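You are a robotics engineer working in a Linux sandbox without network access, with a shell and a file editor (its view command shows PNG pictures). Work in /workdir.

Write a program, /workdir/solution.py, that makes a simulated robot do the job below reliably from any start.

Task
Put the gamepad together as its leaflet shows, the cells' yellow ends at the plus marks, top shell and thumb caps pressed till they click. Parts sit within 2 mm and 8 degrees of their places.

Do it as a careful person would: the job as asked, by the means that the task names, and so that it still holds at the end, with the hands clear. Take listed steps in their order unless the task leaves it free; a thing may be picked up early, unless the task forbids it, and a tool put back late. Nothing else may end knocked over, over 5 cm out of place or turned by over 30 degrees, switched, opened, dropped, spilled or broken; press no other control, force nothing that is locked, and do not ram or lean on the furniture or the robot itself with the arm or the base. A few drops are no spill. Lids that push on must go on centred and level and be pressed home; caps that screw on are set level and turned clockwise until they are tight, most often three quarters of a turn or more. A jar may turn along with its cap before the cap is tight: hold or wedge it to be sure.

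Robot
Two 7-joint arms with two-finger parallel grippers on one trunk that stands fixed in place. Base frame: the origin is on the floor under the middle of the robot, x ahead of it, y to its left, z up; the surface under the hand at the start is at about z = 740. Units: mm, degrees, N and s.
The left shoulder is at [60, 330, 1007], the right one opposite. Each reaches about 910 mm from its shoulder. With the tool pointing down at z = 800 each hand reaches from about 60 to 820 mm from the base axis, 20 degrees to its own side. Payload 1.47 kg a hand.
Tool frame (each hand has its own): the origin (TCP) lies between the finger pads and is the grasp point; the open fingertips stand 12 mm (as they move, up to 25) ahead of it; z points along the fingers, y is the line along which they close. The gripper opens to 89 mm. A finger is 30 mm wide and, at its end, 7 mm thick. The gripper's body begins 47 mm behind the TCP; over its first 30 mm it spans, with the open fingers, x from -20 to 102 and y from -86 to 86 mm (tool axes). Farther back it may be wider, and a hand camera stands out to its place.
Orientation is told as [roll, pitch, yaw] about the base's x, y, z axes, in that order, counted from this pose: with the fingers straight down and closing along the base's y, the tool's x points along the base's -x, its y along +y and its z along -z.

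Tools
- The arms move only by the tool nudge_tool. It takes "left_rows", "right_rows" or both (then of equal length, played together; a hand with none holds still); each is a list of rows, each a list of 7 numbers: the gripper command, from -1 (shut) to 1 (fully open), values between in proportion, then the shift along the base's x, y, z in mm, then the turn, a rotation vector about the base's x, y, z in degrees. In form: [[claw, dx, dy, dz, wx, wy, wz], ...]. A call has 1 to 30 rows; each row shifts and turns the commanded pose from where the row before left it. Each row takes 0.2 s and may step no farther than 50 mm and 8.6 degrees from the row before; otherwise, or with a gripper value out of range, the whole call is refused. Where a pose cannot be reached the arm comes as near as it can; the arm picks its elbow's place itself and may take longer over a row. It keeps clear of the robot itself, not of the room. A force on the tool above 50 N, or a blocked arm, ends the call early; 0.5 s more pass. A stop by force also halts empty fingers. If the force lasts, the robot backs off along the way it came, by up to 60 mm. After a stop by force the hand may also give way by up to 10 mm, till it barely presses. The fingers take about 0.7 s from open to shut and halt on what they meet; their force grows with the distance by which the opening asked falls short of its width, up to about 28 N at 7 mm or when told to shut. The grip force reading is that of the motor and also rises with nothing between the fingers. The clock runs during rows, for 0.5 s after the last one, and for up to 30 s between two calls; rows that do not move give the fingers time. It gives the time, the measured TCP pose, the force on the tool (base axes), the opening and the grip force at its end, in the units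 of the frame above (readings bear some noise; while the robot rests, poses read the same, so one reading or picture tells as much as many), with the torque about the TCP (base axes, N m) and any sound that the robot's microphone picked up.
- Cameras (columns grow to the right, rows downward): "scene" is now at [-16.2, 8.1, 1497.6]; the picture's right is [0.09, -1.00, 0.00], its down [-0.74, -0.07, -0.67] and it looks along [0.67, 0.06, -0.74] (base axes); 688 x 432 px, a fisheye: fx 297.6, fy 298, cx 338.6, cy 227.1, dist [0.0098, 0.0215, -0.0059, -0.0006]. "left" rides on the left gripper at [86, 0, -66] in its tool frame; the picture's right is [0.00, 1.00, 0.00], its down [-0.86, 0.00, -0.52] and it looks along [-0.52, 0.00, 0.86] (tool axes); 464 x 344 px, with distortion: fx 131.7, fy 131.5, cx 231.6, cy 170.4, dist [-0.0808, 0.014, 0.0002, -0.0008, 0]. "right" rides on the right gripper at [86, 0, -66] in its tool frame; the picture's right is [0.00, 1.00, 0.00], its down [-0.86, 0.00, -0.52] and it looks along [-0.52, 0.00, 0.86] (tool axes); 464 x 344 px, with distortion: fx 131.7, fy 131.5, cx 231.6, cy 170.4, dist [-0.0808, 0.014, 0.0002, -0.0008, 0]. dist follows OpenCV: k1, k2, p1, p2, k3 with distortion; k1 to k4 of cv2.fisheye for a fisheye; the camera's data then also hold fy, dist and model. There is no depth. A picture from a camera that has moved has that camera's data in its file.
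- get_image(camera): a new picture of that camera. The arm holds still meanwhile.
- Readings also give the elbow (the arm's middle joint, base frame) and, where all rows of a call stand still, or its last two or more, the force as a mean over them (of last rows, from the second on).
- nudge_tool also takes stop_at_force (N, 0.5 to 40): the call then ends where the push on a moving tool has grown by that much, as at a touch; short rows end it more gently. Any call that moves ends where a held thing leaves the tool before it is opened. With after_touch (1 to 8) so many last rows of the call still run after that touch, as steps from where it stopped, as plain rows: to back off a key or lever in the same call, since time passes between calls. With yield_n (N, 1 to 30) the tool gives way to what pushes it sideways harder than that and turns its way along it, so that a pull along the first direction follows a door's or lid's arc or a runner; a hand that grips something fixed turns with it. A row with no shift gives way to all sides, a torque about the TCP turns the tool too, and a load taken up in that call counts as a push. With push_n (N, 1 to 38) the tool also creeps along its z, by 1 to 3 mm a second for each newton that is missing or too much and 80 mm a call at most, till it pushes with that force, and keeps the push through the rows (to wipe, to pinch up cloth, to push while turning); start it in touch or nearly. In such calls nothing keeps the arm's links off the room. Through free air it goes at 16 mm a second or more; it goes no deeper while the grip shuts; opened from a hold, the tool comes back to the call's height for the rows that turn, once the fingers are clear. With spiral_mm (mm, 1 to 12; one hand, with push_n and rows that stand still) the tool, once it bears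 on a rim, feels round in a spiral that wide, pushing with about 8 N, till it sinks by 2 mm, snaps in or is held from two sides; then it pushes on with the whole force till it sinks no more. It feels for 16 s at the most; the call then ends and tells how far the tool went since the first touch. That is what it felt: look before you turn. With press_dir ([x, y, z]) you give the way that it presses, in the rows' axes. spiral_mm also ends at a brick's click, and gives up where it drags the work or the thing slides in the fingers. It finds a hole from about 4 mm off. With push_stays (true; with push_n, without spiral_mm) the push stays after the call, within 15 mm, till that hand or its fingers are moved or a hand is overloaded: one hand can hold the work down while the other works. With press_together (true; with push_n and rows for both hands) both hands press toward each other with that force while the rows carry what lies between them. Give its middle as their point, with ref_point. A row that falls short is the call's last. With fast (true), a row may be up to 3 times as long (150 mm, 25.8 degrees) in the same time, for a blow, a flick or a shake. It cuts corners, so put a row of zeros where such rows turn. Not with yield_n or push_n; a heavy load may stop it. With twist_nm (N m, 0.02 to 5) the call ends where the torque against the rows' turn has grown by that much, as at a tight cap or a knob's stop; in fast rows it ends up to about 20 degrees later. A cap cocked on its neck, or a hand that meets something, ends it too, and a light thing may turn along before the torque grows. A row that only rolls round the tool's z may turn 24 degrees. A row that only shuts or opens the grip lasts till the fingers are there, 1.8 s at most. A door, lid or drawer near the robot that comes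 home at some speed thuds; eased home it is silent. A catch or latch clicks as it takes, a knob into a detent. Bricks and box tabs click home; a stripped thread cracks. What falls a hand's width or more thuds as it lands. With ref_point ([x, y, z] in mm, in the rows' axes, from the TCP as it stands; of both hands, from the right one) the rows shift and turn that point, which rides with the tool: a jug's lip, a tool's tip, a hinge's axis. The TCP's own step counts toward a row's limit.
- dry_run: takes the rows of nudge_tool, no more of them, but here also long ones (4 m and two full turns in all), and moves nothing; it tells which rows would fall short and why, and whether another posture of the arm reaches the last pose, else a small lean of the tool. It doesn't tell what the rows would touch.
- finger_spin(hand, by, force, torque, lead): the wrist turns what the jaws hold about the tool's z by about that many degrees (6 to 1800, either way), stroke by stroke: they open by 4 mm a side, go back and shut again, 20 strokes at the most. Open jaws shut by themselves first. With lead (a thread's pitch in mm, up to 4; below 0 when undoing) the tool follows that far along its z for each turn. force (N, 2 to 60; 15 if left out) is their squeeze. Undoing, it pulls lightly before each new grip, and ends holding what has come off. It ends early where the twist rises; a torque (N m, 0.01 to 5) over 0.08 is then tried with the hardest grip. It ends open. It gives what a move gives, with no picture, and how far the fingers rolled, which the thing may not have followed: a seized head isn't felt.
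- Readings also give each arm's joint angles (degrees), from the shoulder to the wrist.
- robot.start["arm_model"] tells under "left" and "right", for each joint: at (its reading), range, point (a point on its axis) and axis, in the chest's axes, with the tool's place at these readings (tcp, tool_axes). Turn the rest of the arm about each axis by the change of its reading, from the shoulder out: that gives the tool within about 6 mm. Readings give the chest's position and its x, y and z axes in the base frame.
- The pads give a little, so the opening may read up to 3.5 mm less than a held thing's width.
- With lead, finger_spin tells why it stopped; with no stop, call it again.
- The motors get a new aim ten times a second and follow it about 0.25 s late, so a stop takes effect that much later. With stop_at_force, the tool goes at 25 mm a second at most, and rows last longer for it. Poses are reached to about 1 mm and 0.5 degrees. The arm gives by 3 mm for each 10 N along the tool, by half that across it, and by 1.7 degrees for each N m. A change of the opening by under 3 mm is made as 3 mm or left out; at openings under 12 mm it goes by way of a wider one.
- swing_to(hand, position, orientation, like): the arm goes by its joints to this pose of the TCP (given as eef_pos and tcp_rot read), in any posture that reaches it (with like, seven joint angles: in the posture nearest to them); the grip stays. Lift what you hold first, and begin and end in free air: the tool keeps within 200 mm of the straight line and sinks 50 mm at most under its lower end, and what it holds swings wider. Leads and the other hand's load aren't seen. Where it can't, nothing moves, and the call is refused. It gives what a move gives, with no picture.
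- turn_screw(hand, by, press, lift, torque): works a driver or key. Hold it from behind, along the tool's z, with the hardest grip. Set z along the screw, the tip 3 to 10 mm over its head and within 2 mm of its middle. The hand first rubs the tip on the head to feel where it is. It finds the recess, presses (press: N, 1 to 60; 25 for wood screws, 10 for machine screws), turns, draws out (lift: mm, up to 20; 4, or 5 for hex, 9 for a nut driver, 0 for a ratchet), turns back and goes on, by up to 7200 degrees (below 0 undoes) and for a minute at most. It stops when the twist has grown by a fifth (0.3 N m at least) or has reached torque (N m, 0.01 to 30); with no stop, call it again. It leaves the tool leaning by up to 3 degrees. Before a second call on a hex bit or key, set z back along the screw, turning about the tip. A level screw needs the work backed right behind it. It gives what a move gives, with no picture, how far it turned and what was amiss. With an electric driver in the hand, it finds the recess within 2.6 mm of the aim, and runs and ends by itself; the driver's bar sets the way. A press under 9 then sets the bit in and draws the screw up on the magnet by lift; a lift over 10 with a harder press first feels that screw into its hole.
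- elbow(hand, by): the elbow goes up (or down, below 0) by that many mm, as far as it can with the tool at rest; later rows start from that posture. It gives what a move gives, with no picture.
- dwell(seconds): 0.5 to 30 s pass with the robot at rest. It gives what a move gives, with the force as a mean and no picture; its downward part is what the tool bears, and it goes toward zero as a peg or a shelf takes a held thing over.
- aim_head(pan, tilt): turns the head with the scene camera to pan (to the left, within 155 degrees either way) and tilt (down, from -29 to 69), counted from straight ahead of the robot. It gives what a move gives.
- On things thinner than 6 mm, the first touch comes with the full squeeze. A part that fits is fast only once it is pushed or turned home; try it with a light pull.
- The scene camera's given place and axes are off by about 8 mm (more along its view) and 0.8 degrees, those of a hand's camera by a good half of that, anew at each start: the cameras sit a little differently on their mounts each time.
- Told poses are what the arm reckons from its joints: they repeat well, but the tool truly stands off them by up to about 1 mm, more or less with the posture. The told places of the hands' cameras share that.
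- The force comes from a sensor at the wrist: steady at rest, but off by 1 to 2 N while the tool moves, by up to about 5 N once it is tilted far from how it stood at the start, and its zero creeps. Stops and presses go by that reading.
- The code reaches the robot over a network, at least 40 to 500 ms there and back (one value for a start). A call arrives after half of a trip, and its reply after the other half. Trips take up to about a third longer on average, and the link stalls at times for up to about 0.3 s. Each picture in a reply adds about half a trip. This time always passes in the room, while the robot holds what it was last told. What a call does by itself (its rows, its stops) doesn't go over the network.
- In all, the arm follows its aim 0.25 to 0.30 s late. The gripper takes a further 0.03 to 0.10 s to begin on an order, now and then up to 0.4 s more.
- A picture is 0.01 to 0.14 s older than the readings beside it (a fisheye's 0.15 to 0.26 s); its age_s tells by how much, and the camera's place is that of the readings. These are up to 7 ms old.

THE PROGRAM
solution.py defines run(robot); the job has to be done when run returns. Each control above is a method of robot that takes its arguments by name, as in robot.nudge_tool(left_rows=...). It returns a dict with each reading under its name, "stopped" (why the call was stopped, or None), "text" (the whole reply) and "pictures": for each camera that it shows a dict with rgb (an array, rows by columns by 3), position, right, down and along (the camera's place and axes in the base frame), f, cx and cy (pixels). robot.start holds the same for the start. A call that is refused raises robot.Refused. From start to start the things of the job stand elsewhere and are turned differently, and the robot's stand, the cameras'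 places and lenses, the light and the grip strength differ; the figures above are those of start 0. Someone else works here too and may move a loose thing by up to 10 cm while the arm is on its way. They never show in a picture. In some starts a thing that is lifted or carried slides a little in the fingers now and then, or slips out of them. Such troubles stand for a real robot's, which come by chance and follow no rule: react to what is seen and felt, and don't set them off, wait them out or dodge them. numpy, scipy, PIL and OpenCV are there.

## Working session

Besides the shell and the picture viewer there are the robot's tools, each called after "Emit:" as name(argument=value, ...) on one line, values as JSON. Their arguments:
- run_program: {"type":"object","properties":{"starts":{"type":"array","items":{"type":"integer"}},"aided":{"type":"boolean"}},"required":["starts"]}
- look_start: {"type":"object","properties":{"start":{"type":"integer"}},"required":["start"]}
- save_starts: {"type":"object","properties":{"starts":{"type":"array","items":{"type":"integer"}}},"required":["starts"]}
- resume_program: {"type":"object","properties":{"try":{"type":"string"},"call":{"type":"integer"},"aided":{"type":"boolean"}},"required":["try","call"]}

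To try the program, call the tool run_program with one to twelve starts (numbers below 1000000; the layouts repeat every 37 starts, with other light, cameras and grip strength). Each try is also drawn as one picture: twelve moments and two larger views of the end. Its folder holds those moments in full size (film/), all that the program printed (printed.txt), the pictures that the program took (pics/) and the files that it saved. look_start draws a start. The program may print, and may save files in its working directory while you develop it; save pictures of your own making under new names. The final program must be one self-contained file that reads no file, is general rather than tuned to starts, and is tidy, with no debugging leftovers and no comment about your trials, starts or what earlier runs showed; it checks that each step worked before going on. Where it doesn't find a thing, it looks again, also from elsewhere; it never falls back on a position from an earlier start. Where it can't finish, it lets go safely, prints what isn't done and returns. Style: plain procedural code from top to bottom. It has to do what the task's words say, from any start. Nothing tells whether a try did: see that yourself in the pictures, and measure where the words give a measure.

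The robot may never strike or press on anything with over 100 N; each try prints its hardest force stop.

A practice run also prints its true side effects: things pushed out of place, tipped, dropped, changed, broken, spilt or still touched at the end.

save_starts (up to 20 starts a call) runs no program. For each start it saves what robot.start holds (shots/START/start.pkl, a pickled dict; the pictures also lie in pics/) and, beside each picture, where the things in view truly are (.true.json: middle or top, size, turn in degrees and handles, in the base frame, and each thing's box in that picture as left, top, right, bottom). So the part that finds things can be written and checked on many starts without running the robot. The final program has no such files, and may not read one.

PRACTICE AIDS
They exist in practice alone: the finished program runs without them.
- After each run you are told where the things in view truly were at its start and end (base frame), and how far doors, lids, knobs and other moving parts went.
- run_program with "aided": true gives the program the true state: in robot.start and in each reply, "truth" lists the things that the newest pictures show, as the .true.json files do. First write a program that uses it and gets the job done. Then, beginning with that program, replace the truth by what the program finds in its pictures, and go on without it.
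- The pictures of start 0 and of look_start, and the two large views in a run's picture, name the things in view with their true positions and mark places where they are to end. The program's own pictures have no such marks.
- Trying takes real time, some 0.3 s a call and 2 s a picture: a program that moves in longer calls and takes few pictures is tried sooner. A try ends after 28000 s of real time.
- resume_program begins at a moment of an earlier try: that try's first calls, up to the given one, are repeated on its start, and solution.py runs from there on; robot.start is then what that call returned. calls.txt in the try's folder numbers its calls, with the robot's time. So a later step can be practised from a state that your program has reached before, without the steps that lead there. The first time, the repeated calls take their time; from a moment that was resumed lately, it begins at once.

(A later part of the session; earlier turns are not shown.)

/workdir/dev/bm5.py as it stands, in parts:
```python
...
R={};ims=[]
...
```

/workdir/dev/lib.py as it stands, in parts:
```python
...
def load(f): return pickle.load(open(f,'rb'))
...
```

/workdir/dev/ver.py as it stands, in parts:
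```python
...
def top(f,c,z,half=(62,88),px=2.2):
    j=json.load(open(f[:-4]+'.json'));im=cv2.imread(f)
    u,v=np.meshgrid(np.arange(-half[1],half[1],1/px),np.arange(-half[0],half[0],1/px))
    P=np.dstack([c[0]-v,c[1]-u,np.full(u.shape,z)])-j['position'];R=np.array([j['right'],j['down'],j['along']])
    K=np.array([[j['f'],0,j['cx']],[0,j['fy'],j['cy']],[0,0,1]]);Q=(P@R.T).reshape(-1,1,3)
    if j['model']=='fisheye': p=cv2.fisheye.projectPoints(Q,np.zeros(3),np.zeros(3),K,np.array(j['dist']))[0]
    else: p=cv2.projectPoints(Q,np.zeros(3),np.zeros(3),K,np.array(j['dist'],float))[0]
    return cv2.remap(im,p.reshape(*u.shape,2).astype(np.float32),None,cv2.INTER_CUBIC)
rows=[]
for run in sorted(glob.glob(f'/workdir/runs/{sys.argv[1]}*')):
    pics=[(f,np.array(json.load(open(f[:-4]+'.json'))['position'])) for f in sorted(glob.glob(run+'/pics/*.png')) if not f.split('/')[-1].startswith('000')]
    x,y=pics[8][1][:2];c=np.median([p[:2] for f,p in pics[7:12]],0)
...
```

View /tmp/ver0.png

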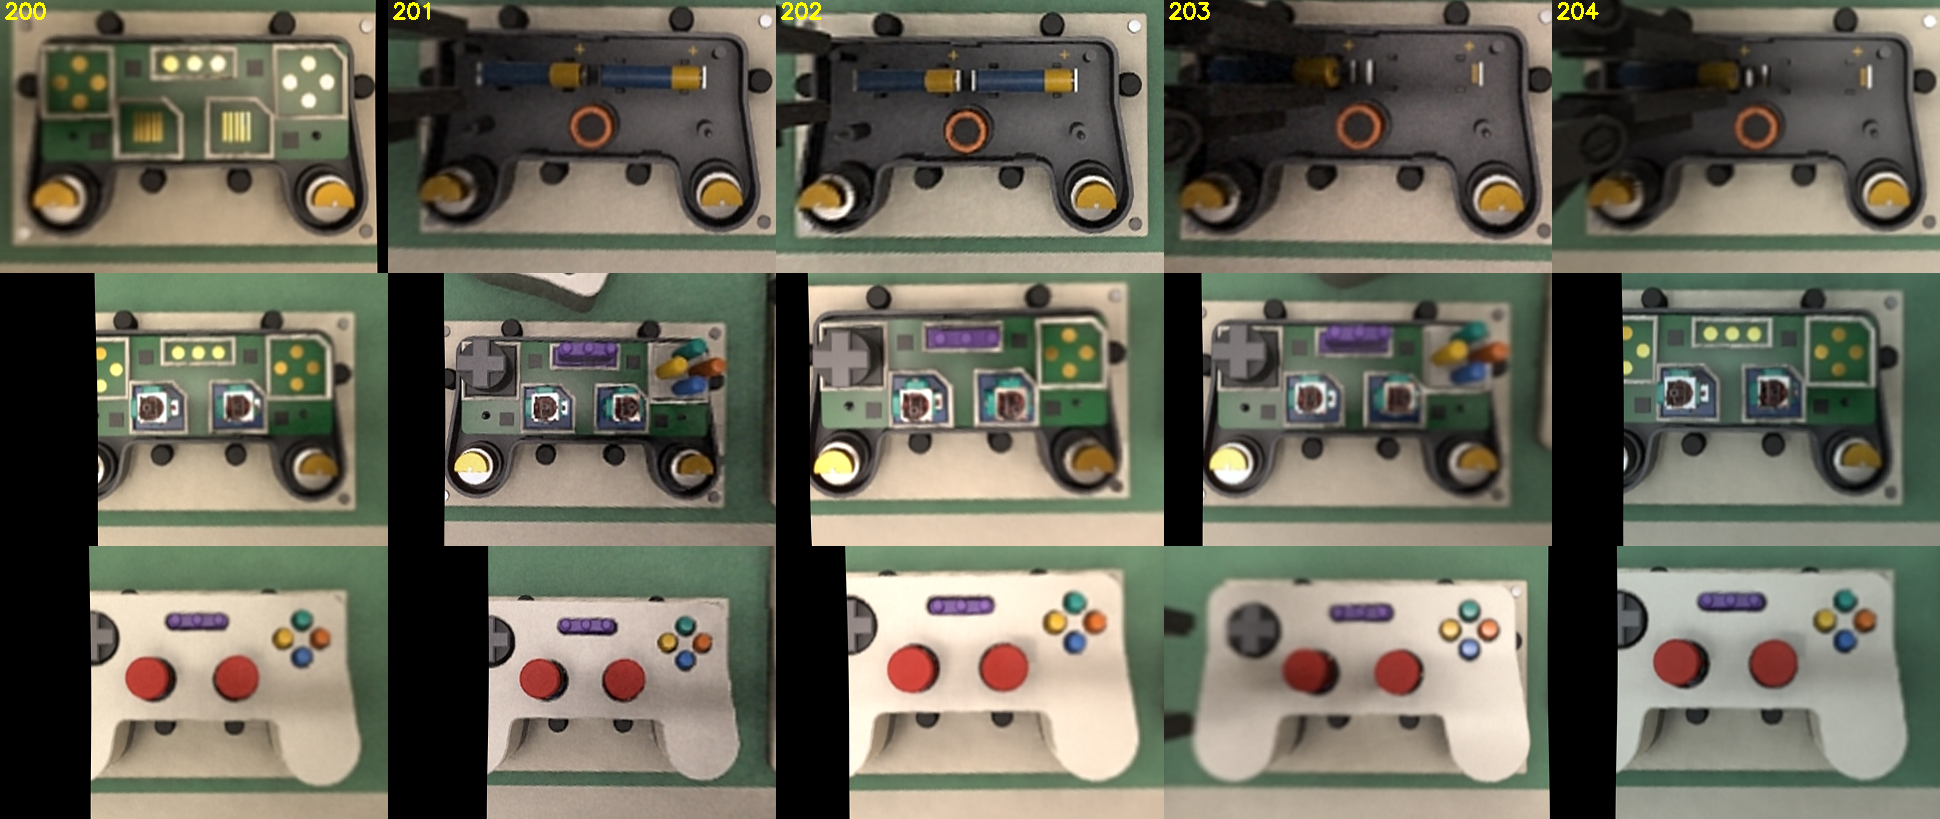

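View /tmp/ver1.png

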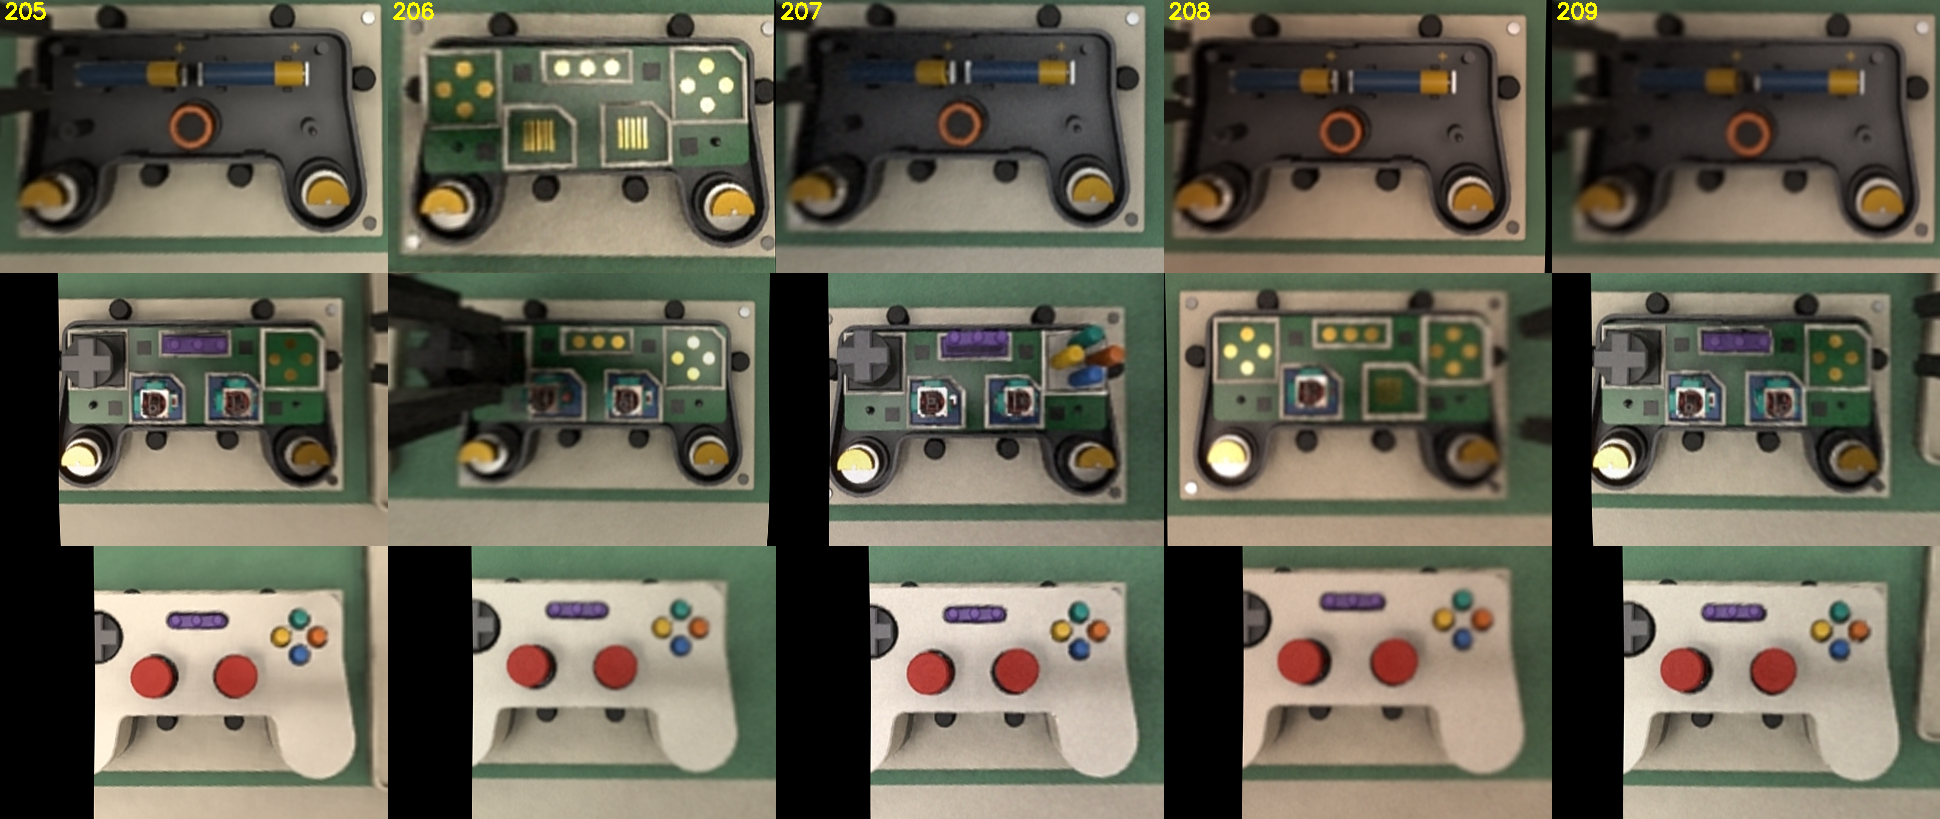

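View /tmp/ver2.png

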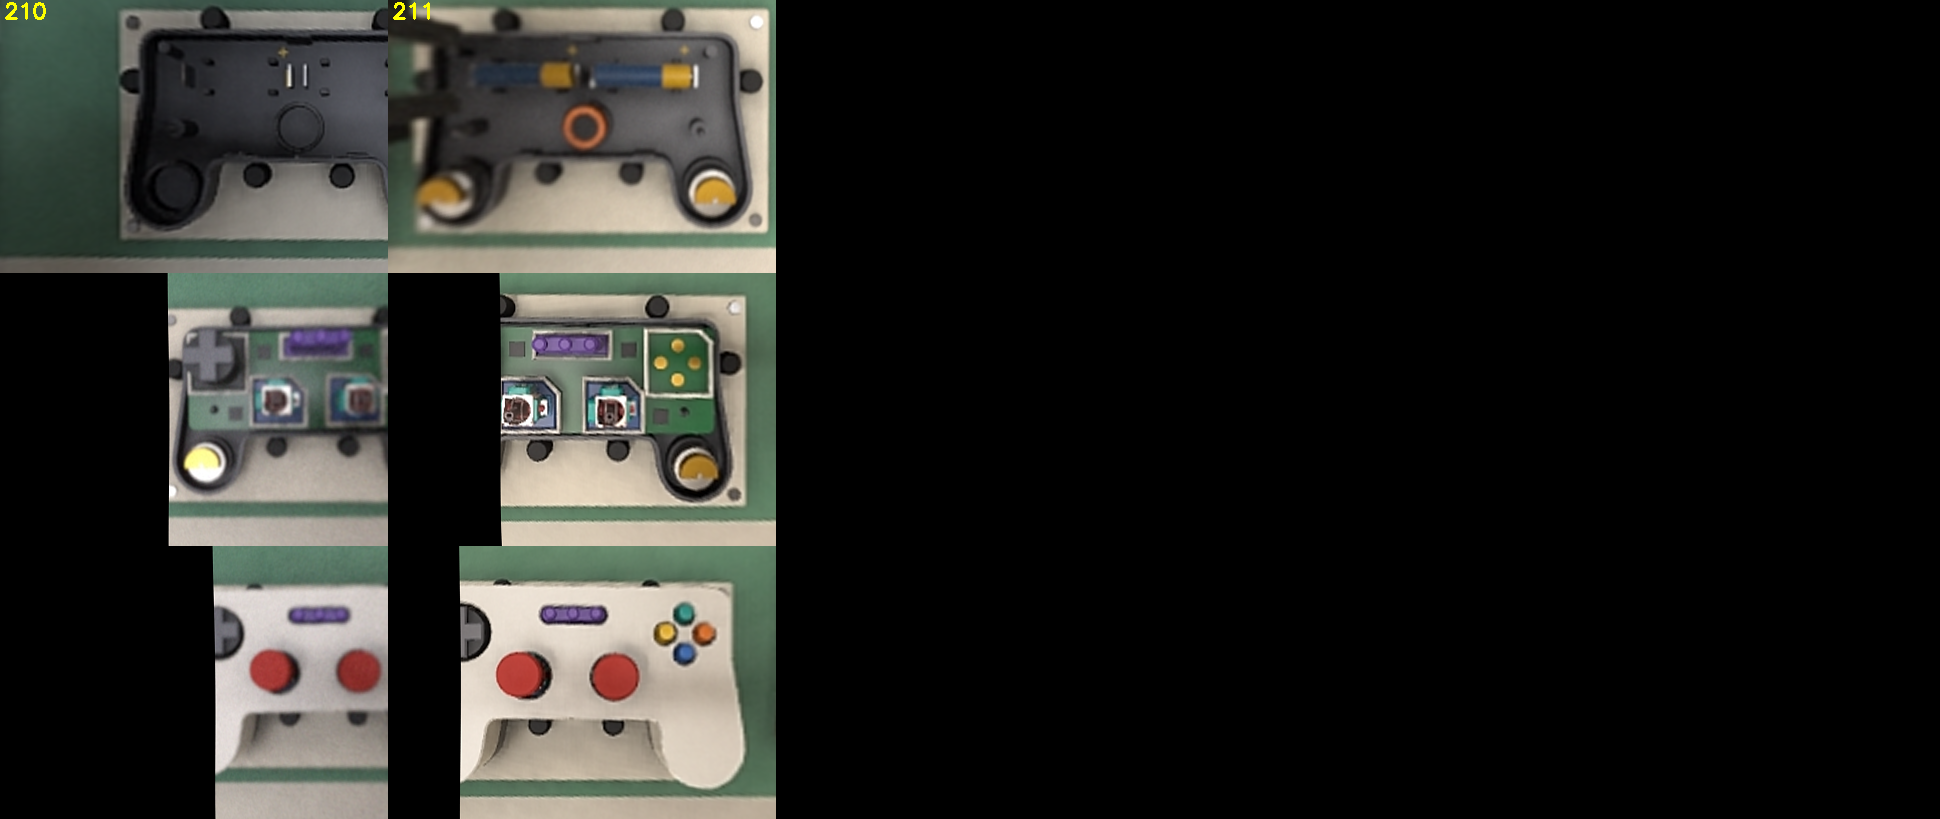

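```bash
cd /workdir && export OMP_NUM_THREADS=1 && cat > dev/ver2.py <<'EOF'
# usage: ver2.py run out.png [starts]: the picture of each try that shows the most of both cells in the shell
import sys,glob,json,numpy as np,cv2
def top(f,c,z,half=(62,88),px=2.2):
    j=json.load(open(f[:-4]+'.json'));im=cv2.imread(f)
    u,v=np.meshgrid(np.arange(-half[1],half[1],1/px),np.arange(-half[0],half[0],1/px))
    P=np.dstack([c[0]-v,c[1]-u,np.full(u.shape,z)])-j['position'];R=np.array([j['right'],j['down'],j['along']])
    K=np.array([[j['f'],0,j['cx']],[0,j['fy'],j['cy']],[0,0,1]]);Q=(P@R.T).reshape(-1,1,3)
    if j['model']=='fisheye': p=cv2.fisheye.projectPoints(Q,np.zeros(3),np.zeros(3),K,np.array(j['dist']))[0]
    else: p=cv2.projectPoints(Q,np.zeros(3),np.zeros(3),K,np.array(j['dist'],float))[0]
    return cv2.remap(im,p.reshape(*u.shape,2).astype(np.float32),None,cv2.INTER_CUBIC)
tiles=[]
for run in sorted(glob.glob(f'/workdir/runs/{sys.argv[1]}*')):
    s=run.split('start')[-1]
    if sys.argv[3:] and s not in sys.argv[3:]: continue
    pics=[(f,np.array(json.load(open(f[:-4]+'.json'))['position'])) for f in sorted(glob.glob(run+'/pics/*.png')) if not f.split('/')[-1].startswith('000') and 'scene' not in f]
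    c=np.median([p[:2] for f,p in pics[4:12]],0)
    best=None
    for cx in (530.5,580.5,630.5,680.5):
      for cy in (-69.5,-19.5,30.5,80.5):
        cc=np.array([cx,cy])
        if np.abs(cc-c).max()>75: continue
        for f,p in pics:
            if abs(p[0]-cx)>70 or abs(p[1]-cy)>90 or p[2]<850: continue
            t=top(f,cc+(28,0),756,(4,56),1).astype(float)+4
            blue=(t[...,0]>1.35*t[...,2])&(t[...,0]>1.05*t[...,1]);yel=(t[...,2]>1.8*t[...,0])&(t[...,1]>1.4*t[...,0])
            sc=min(blue[:,:56].mean(),blue[:,56:].mean())*min(yel[:,:56].mean(),yel[:,56:].mean())
            if best is None or sc>best[0]: best=(sc,f,cc)
    t=top(best[1],best[2],756);cv2.putText(t,s,(4,18),0,0.7,(0,255,255),2);tiles.append(t);print(s,best)
while len(tiles)%4: tiles.append(np.zeros_like(tiles[0]))
cv2.imwrite(sys.argv[2],np.vstack([np.hstack(tiles[i:i+4]) for i in range(0,len(tiles),4)]))
EOF
python3 dev/ver2.py 042 /tmp/cells.png
```

```text
200 (np.float64(0.03557477678571429), '/workdir/runs/042_start200/pics/188_left.png', array([580.5,  30.5]))
201 (np.float64(0.11888651945153061), '/workdir/runs/042_start201/pics/181_left.png', array([580.5, -69.5]))
202 (np.float64(0.05414939413265306), '/workdir/runs/042_start202/pics/178_left.png', array([530.5,  80.5]))
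203 (np.float64(0.11839325573979591), '/workdir/runs/042_start203/pics/180_left.png', array([580.5, -19.5]))
204 (np.float64(0.113525390625), '/workdir/runs/042_start204/pics/179_left.png', array([580.5,  80.5]))
205 (np.float64(0.11995276626275513), '/workdir/runs/042_start205/pics/179_left.png', array([530.5, -19.5]))
206 (np.float64(0.035784040178571425), '/workdir/runs/042_start206/pics/193_left.png', array([630.5,  30.5]))
207 (np.float64(0.1143474968112245), '/workdir/runs/042_start207/pics/184_left.png', array([580.5, -19.5]))
208 (np.float64(0.03804607780612245), '/workdir/runs/042_start208/pics/195_left.png', array([530.5,  30.5]))
209 (np.float64(0.047801737882653066), '/workdir/runs/042_start209/pics/186_left.png', array([580.5, -19.5]))
210 (np.float64(0.000652702487244898), '/workdir/runs/042_start210/pics/163_left.png', array([630.5, -69.5]))
211 (np.float64(0.10672433035714285), '/workdir/runs/042_start211/pics/181_left.png', array([530.5,  30.5]))
```

View /tmp/cells.png

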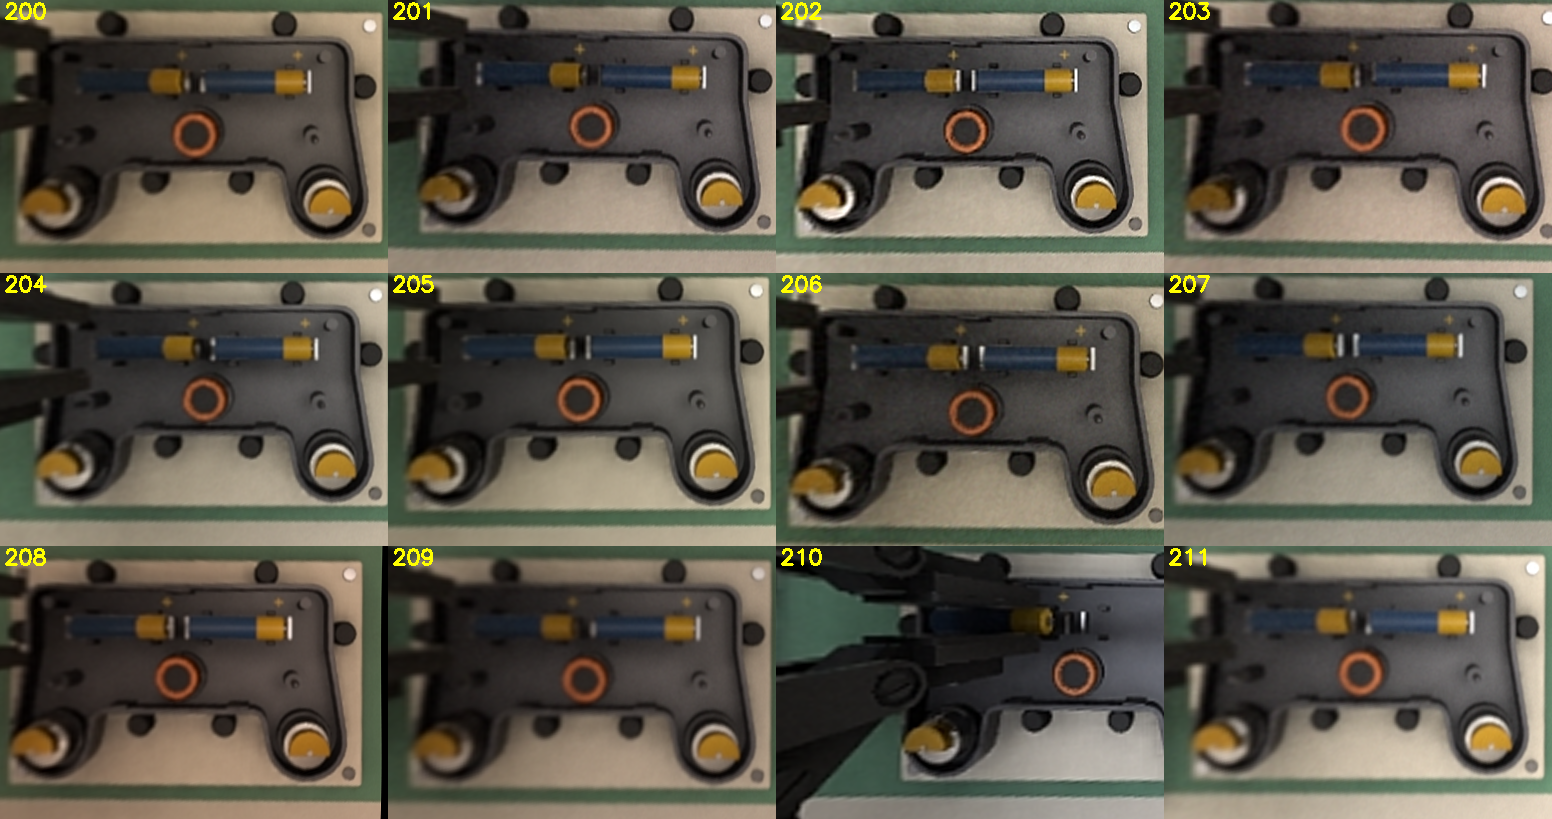

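```bash
cd /workdir && export OMP_NUM_THREADS=1 && sed -i 's/(-69.5,-19.5,30.5,80.5)/(-119.5,-69.5,-19.5,30.5,80.5,130.5)/' dev/ver2.py dev/ver.py && python3 dev/ver2.py 042 /tmp/cells210.png 210; ls runs/042_start210; cat runs/042_start210/printed.txt | tail
```

```text
210 (np.float64(0.1207748724489796), '/workdir/runs/042_start210/pics/195_left.png', array([ 630.5, -119.5]))
calls.txt
film
film.png
pics
printed.txt
solution.py
The gamepad is together.
```

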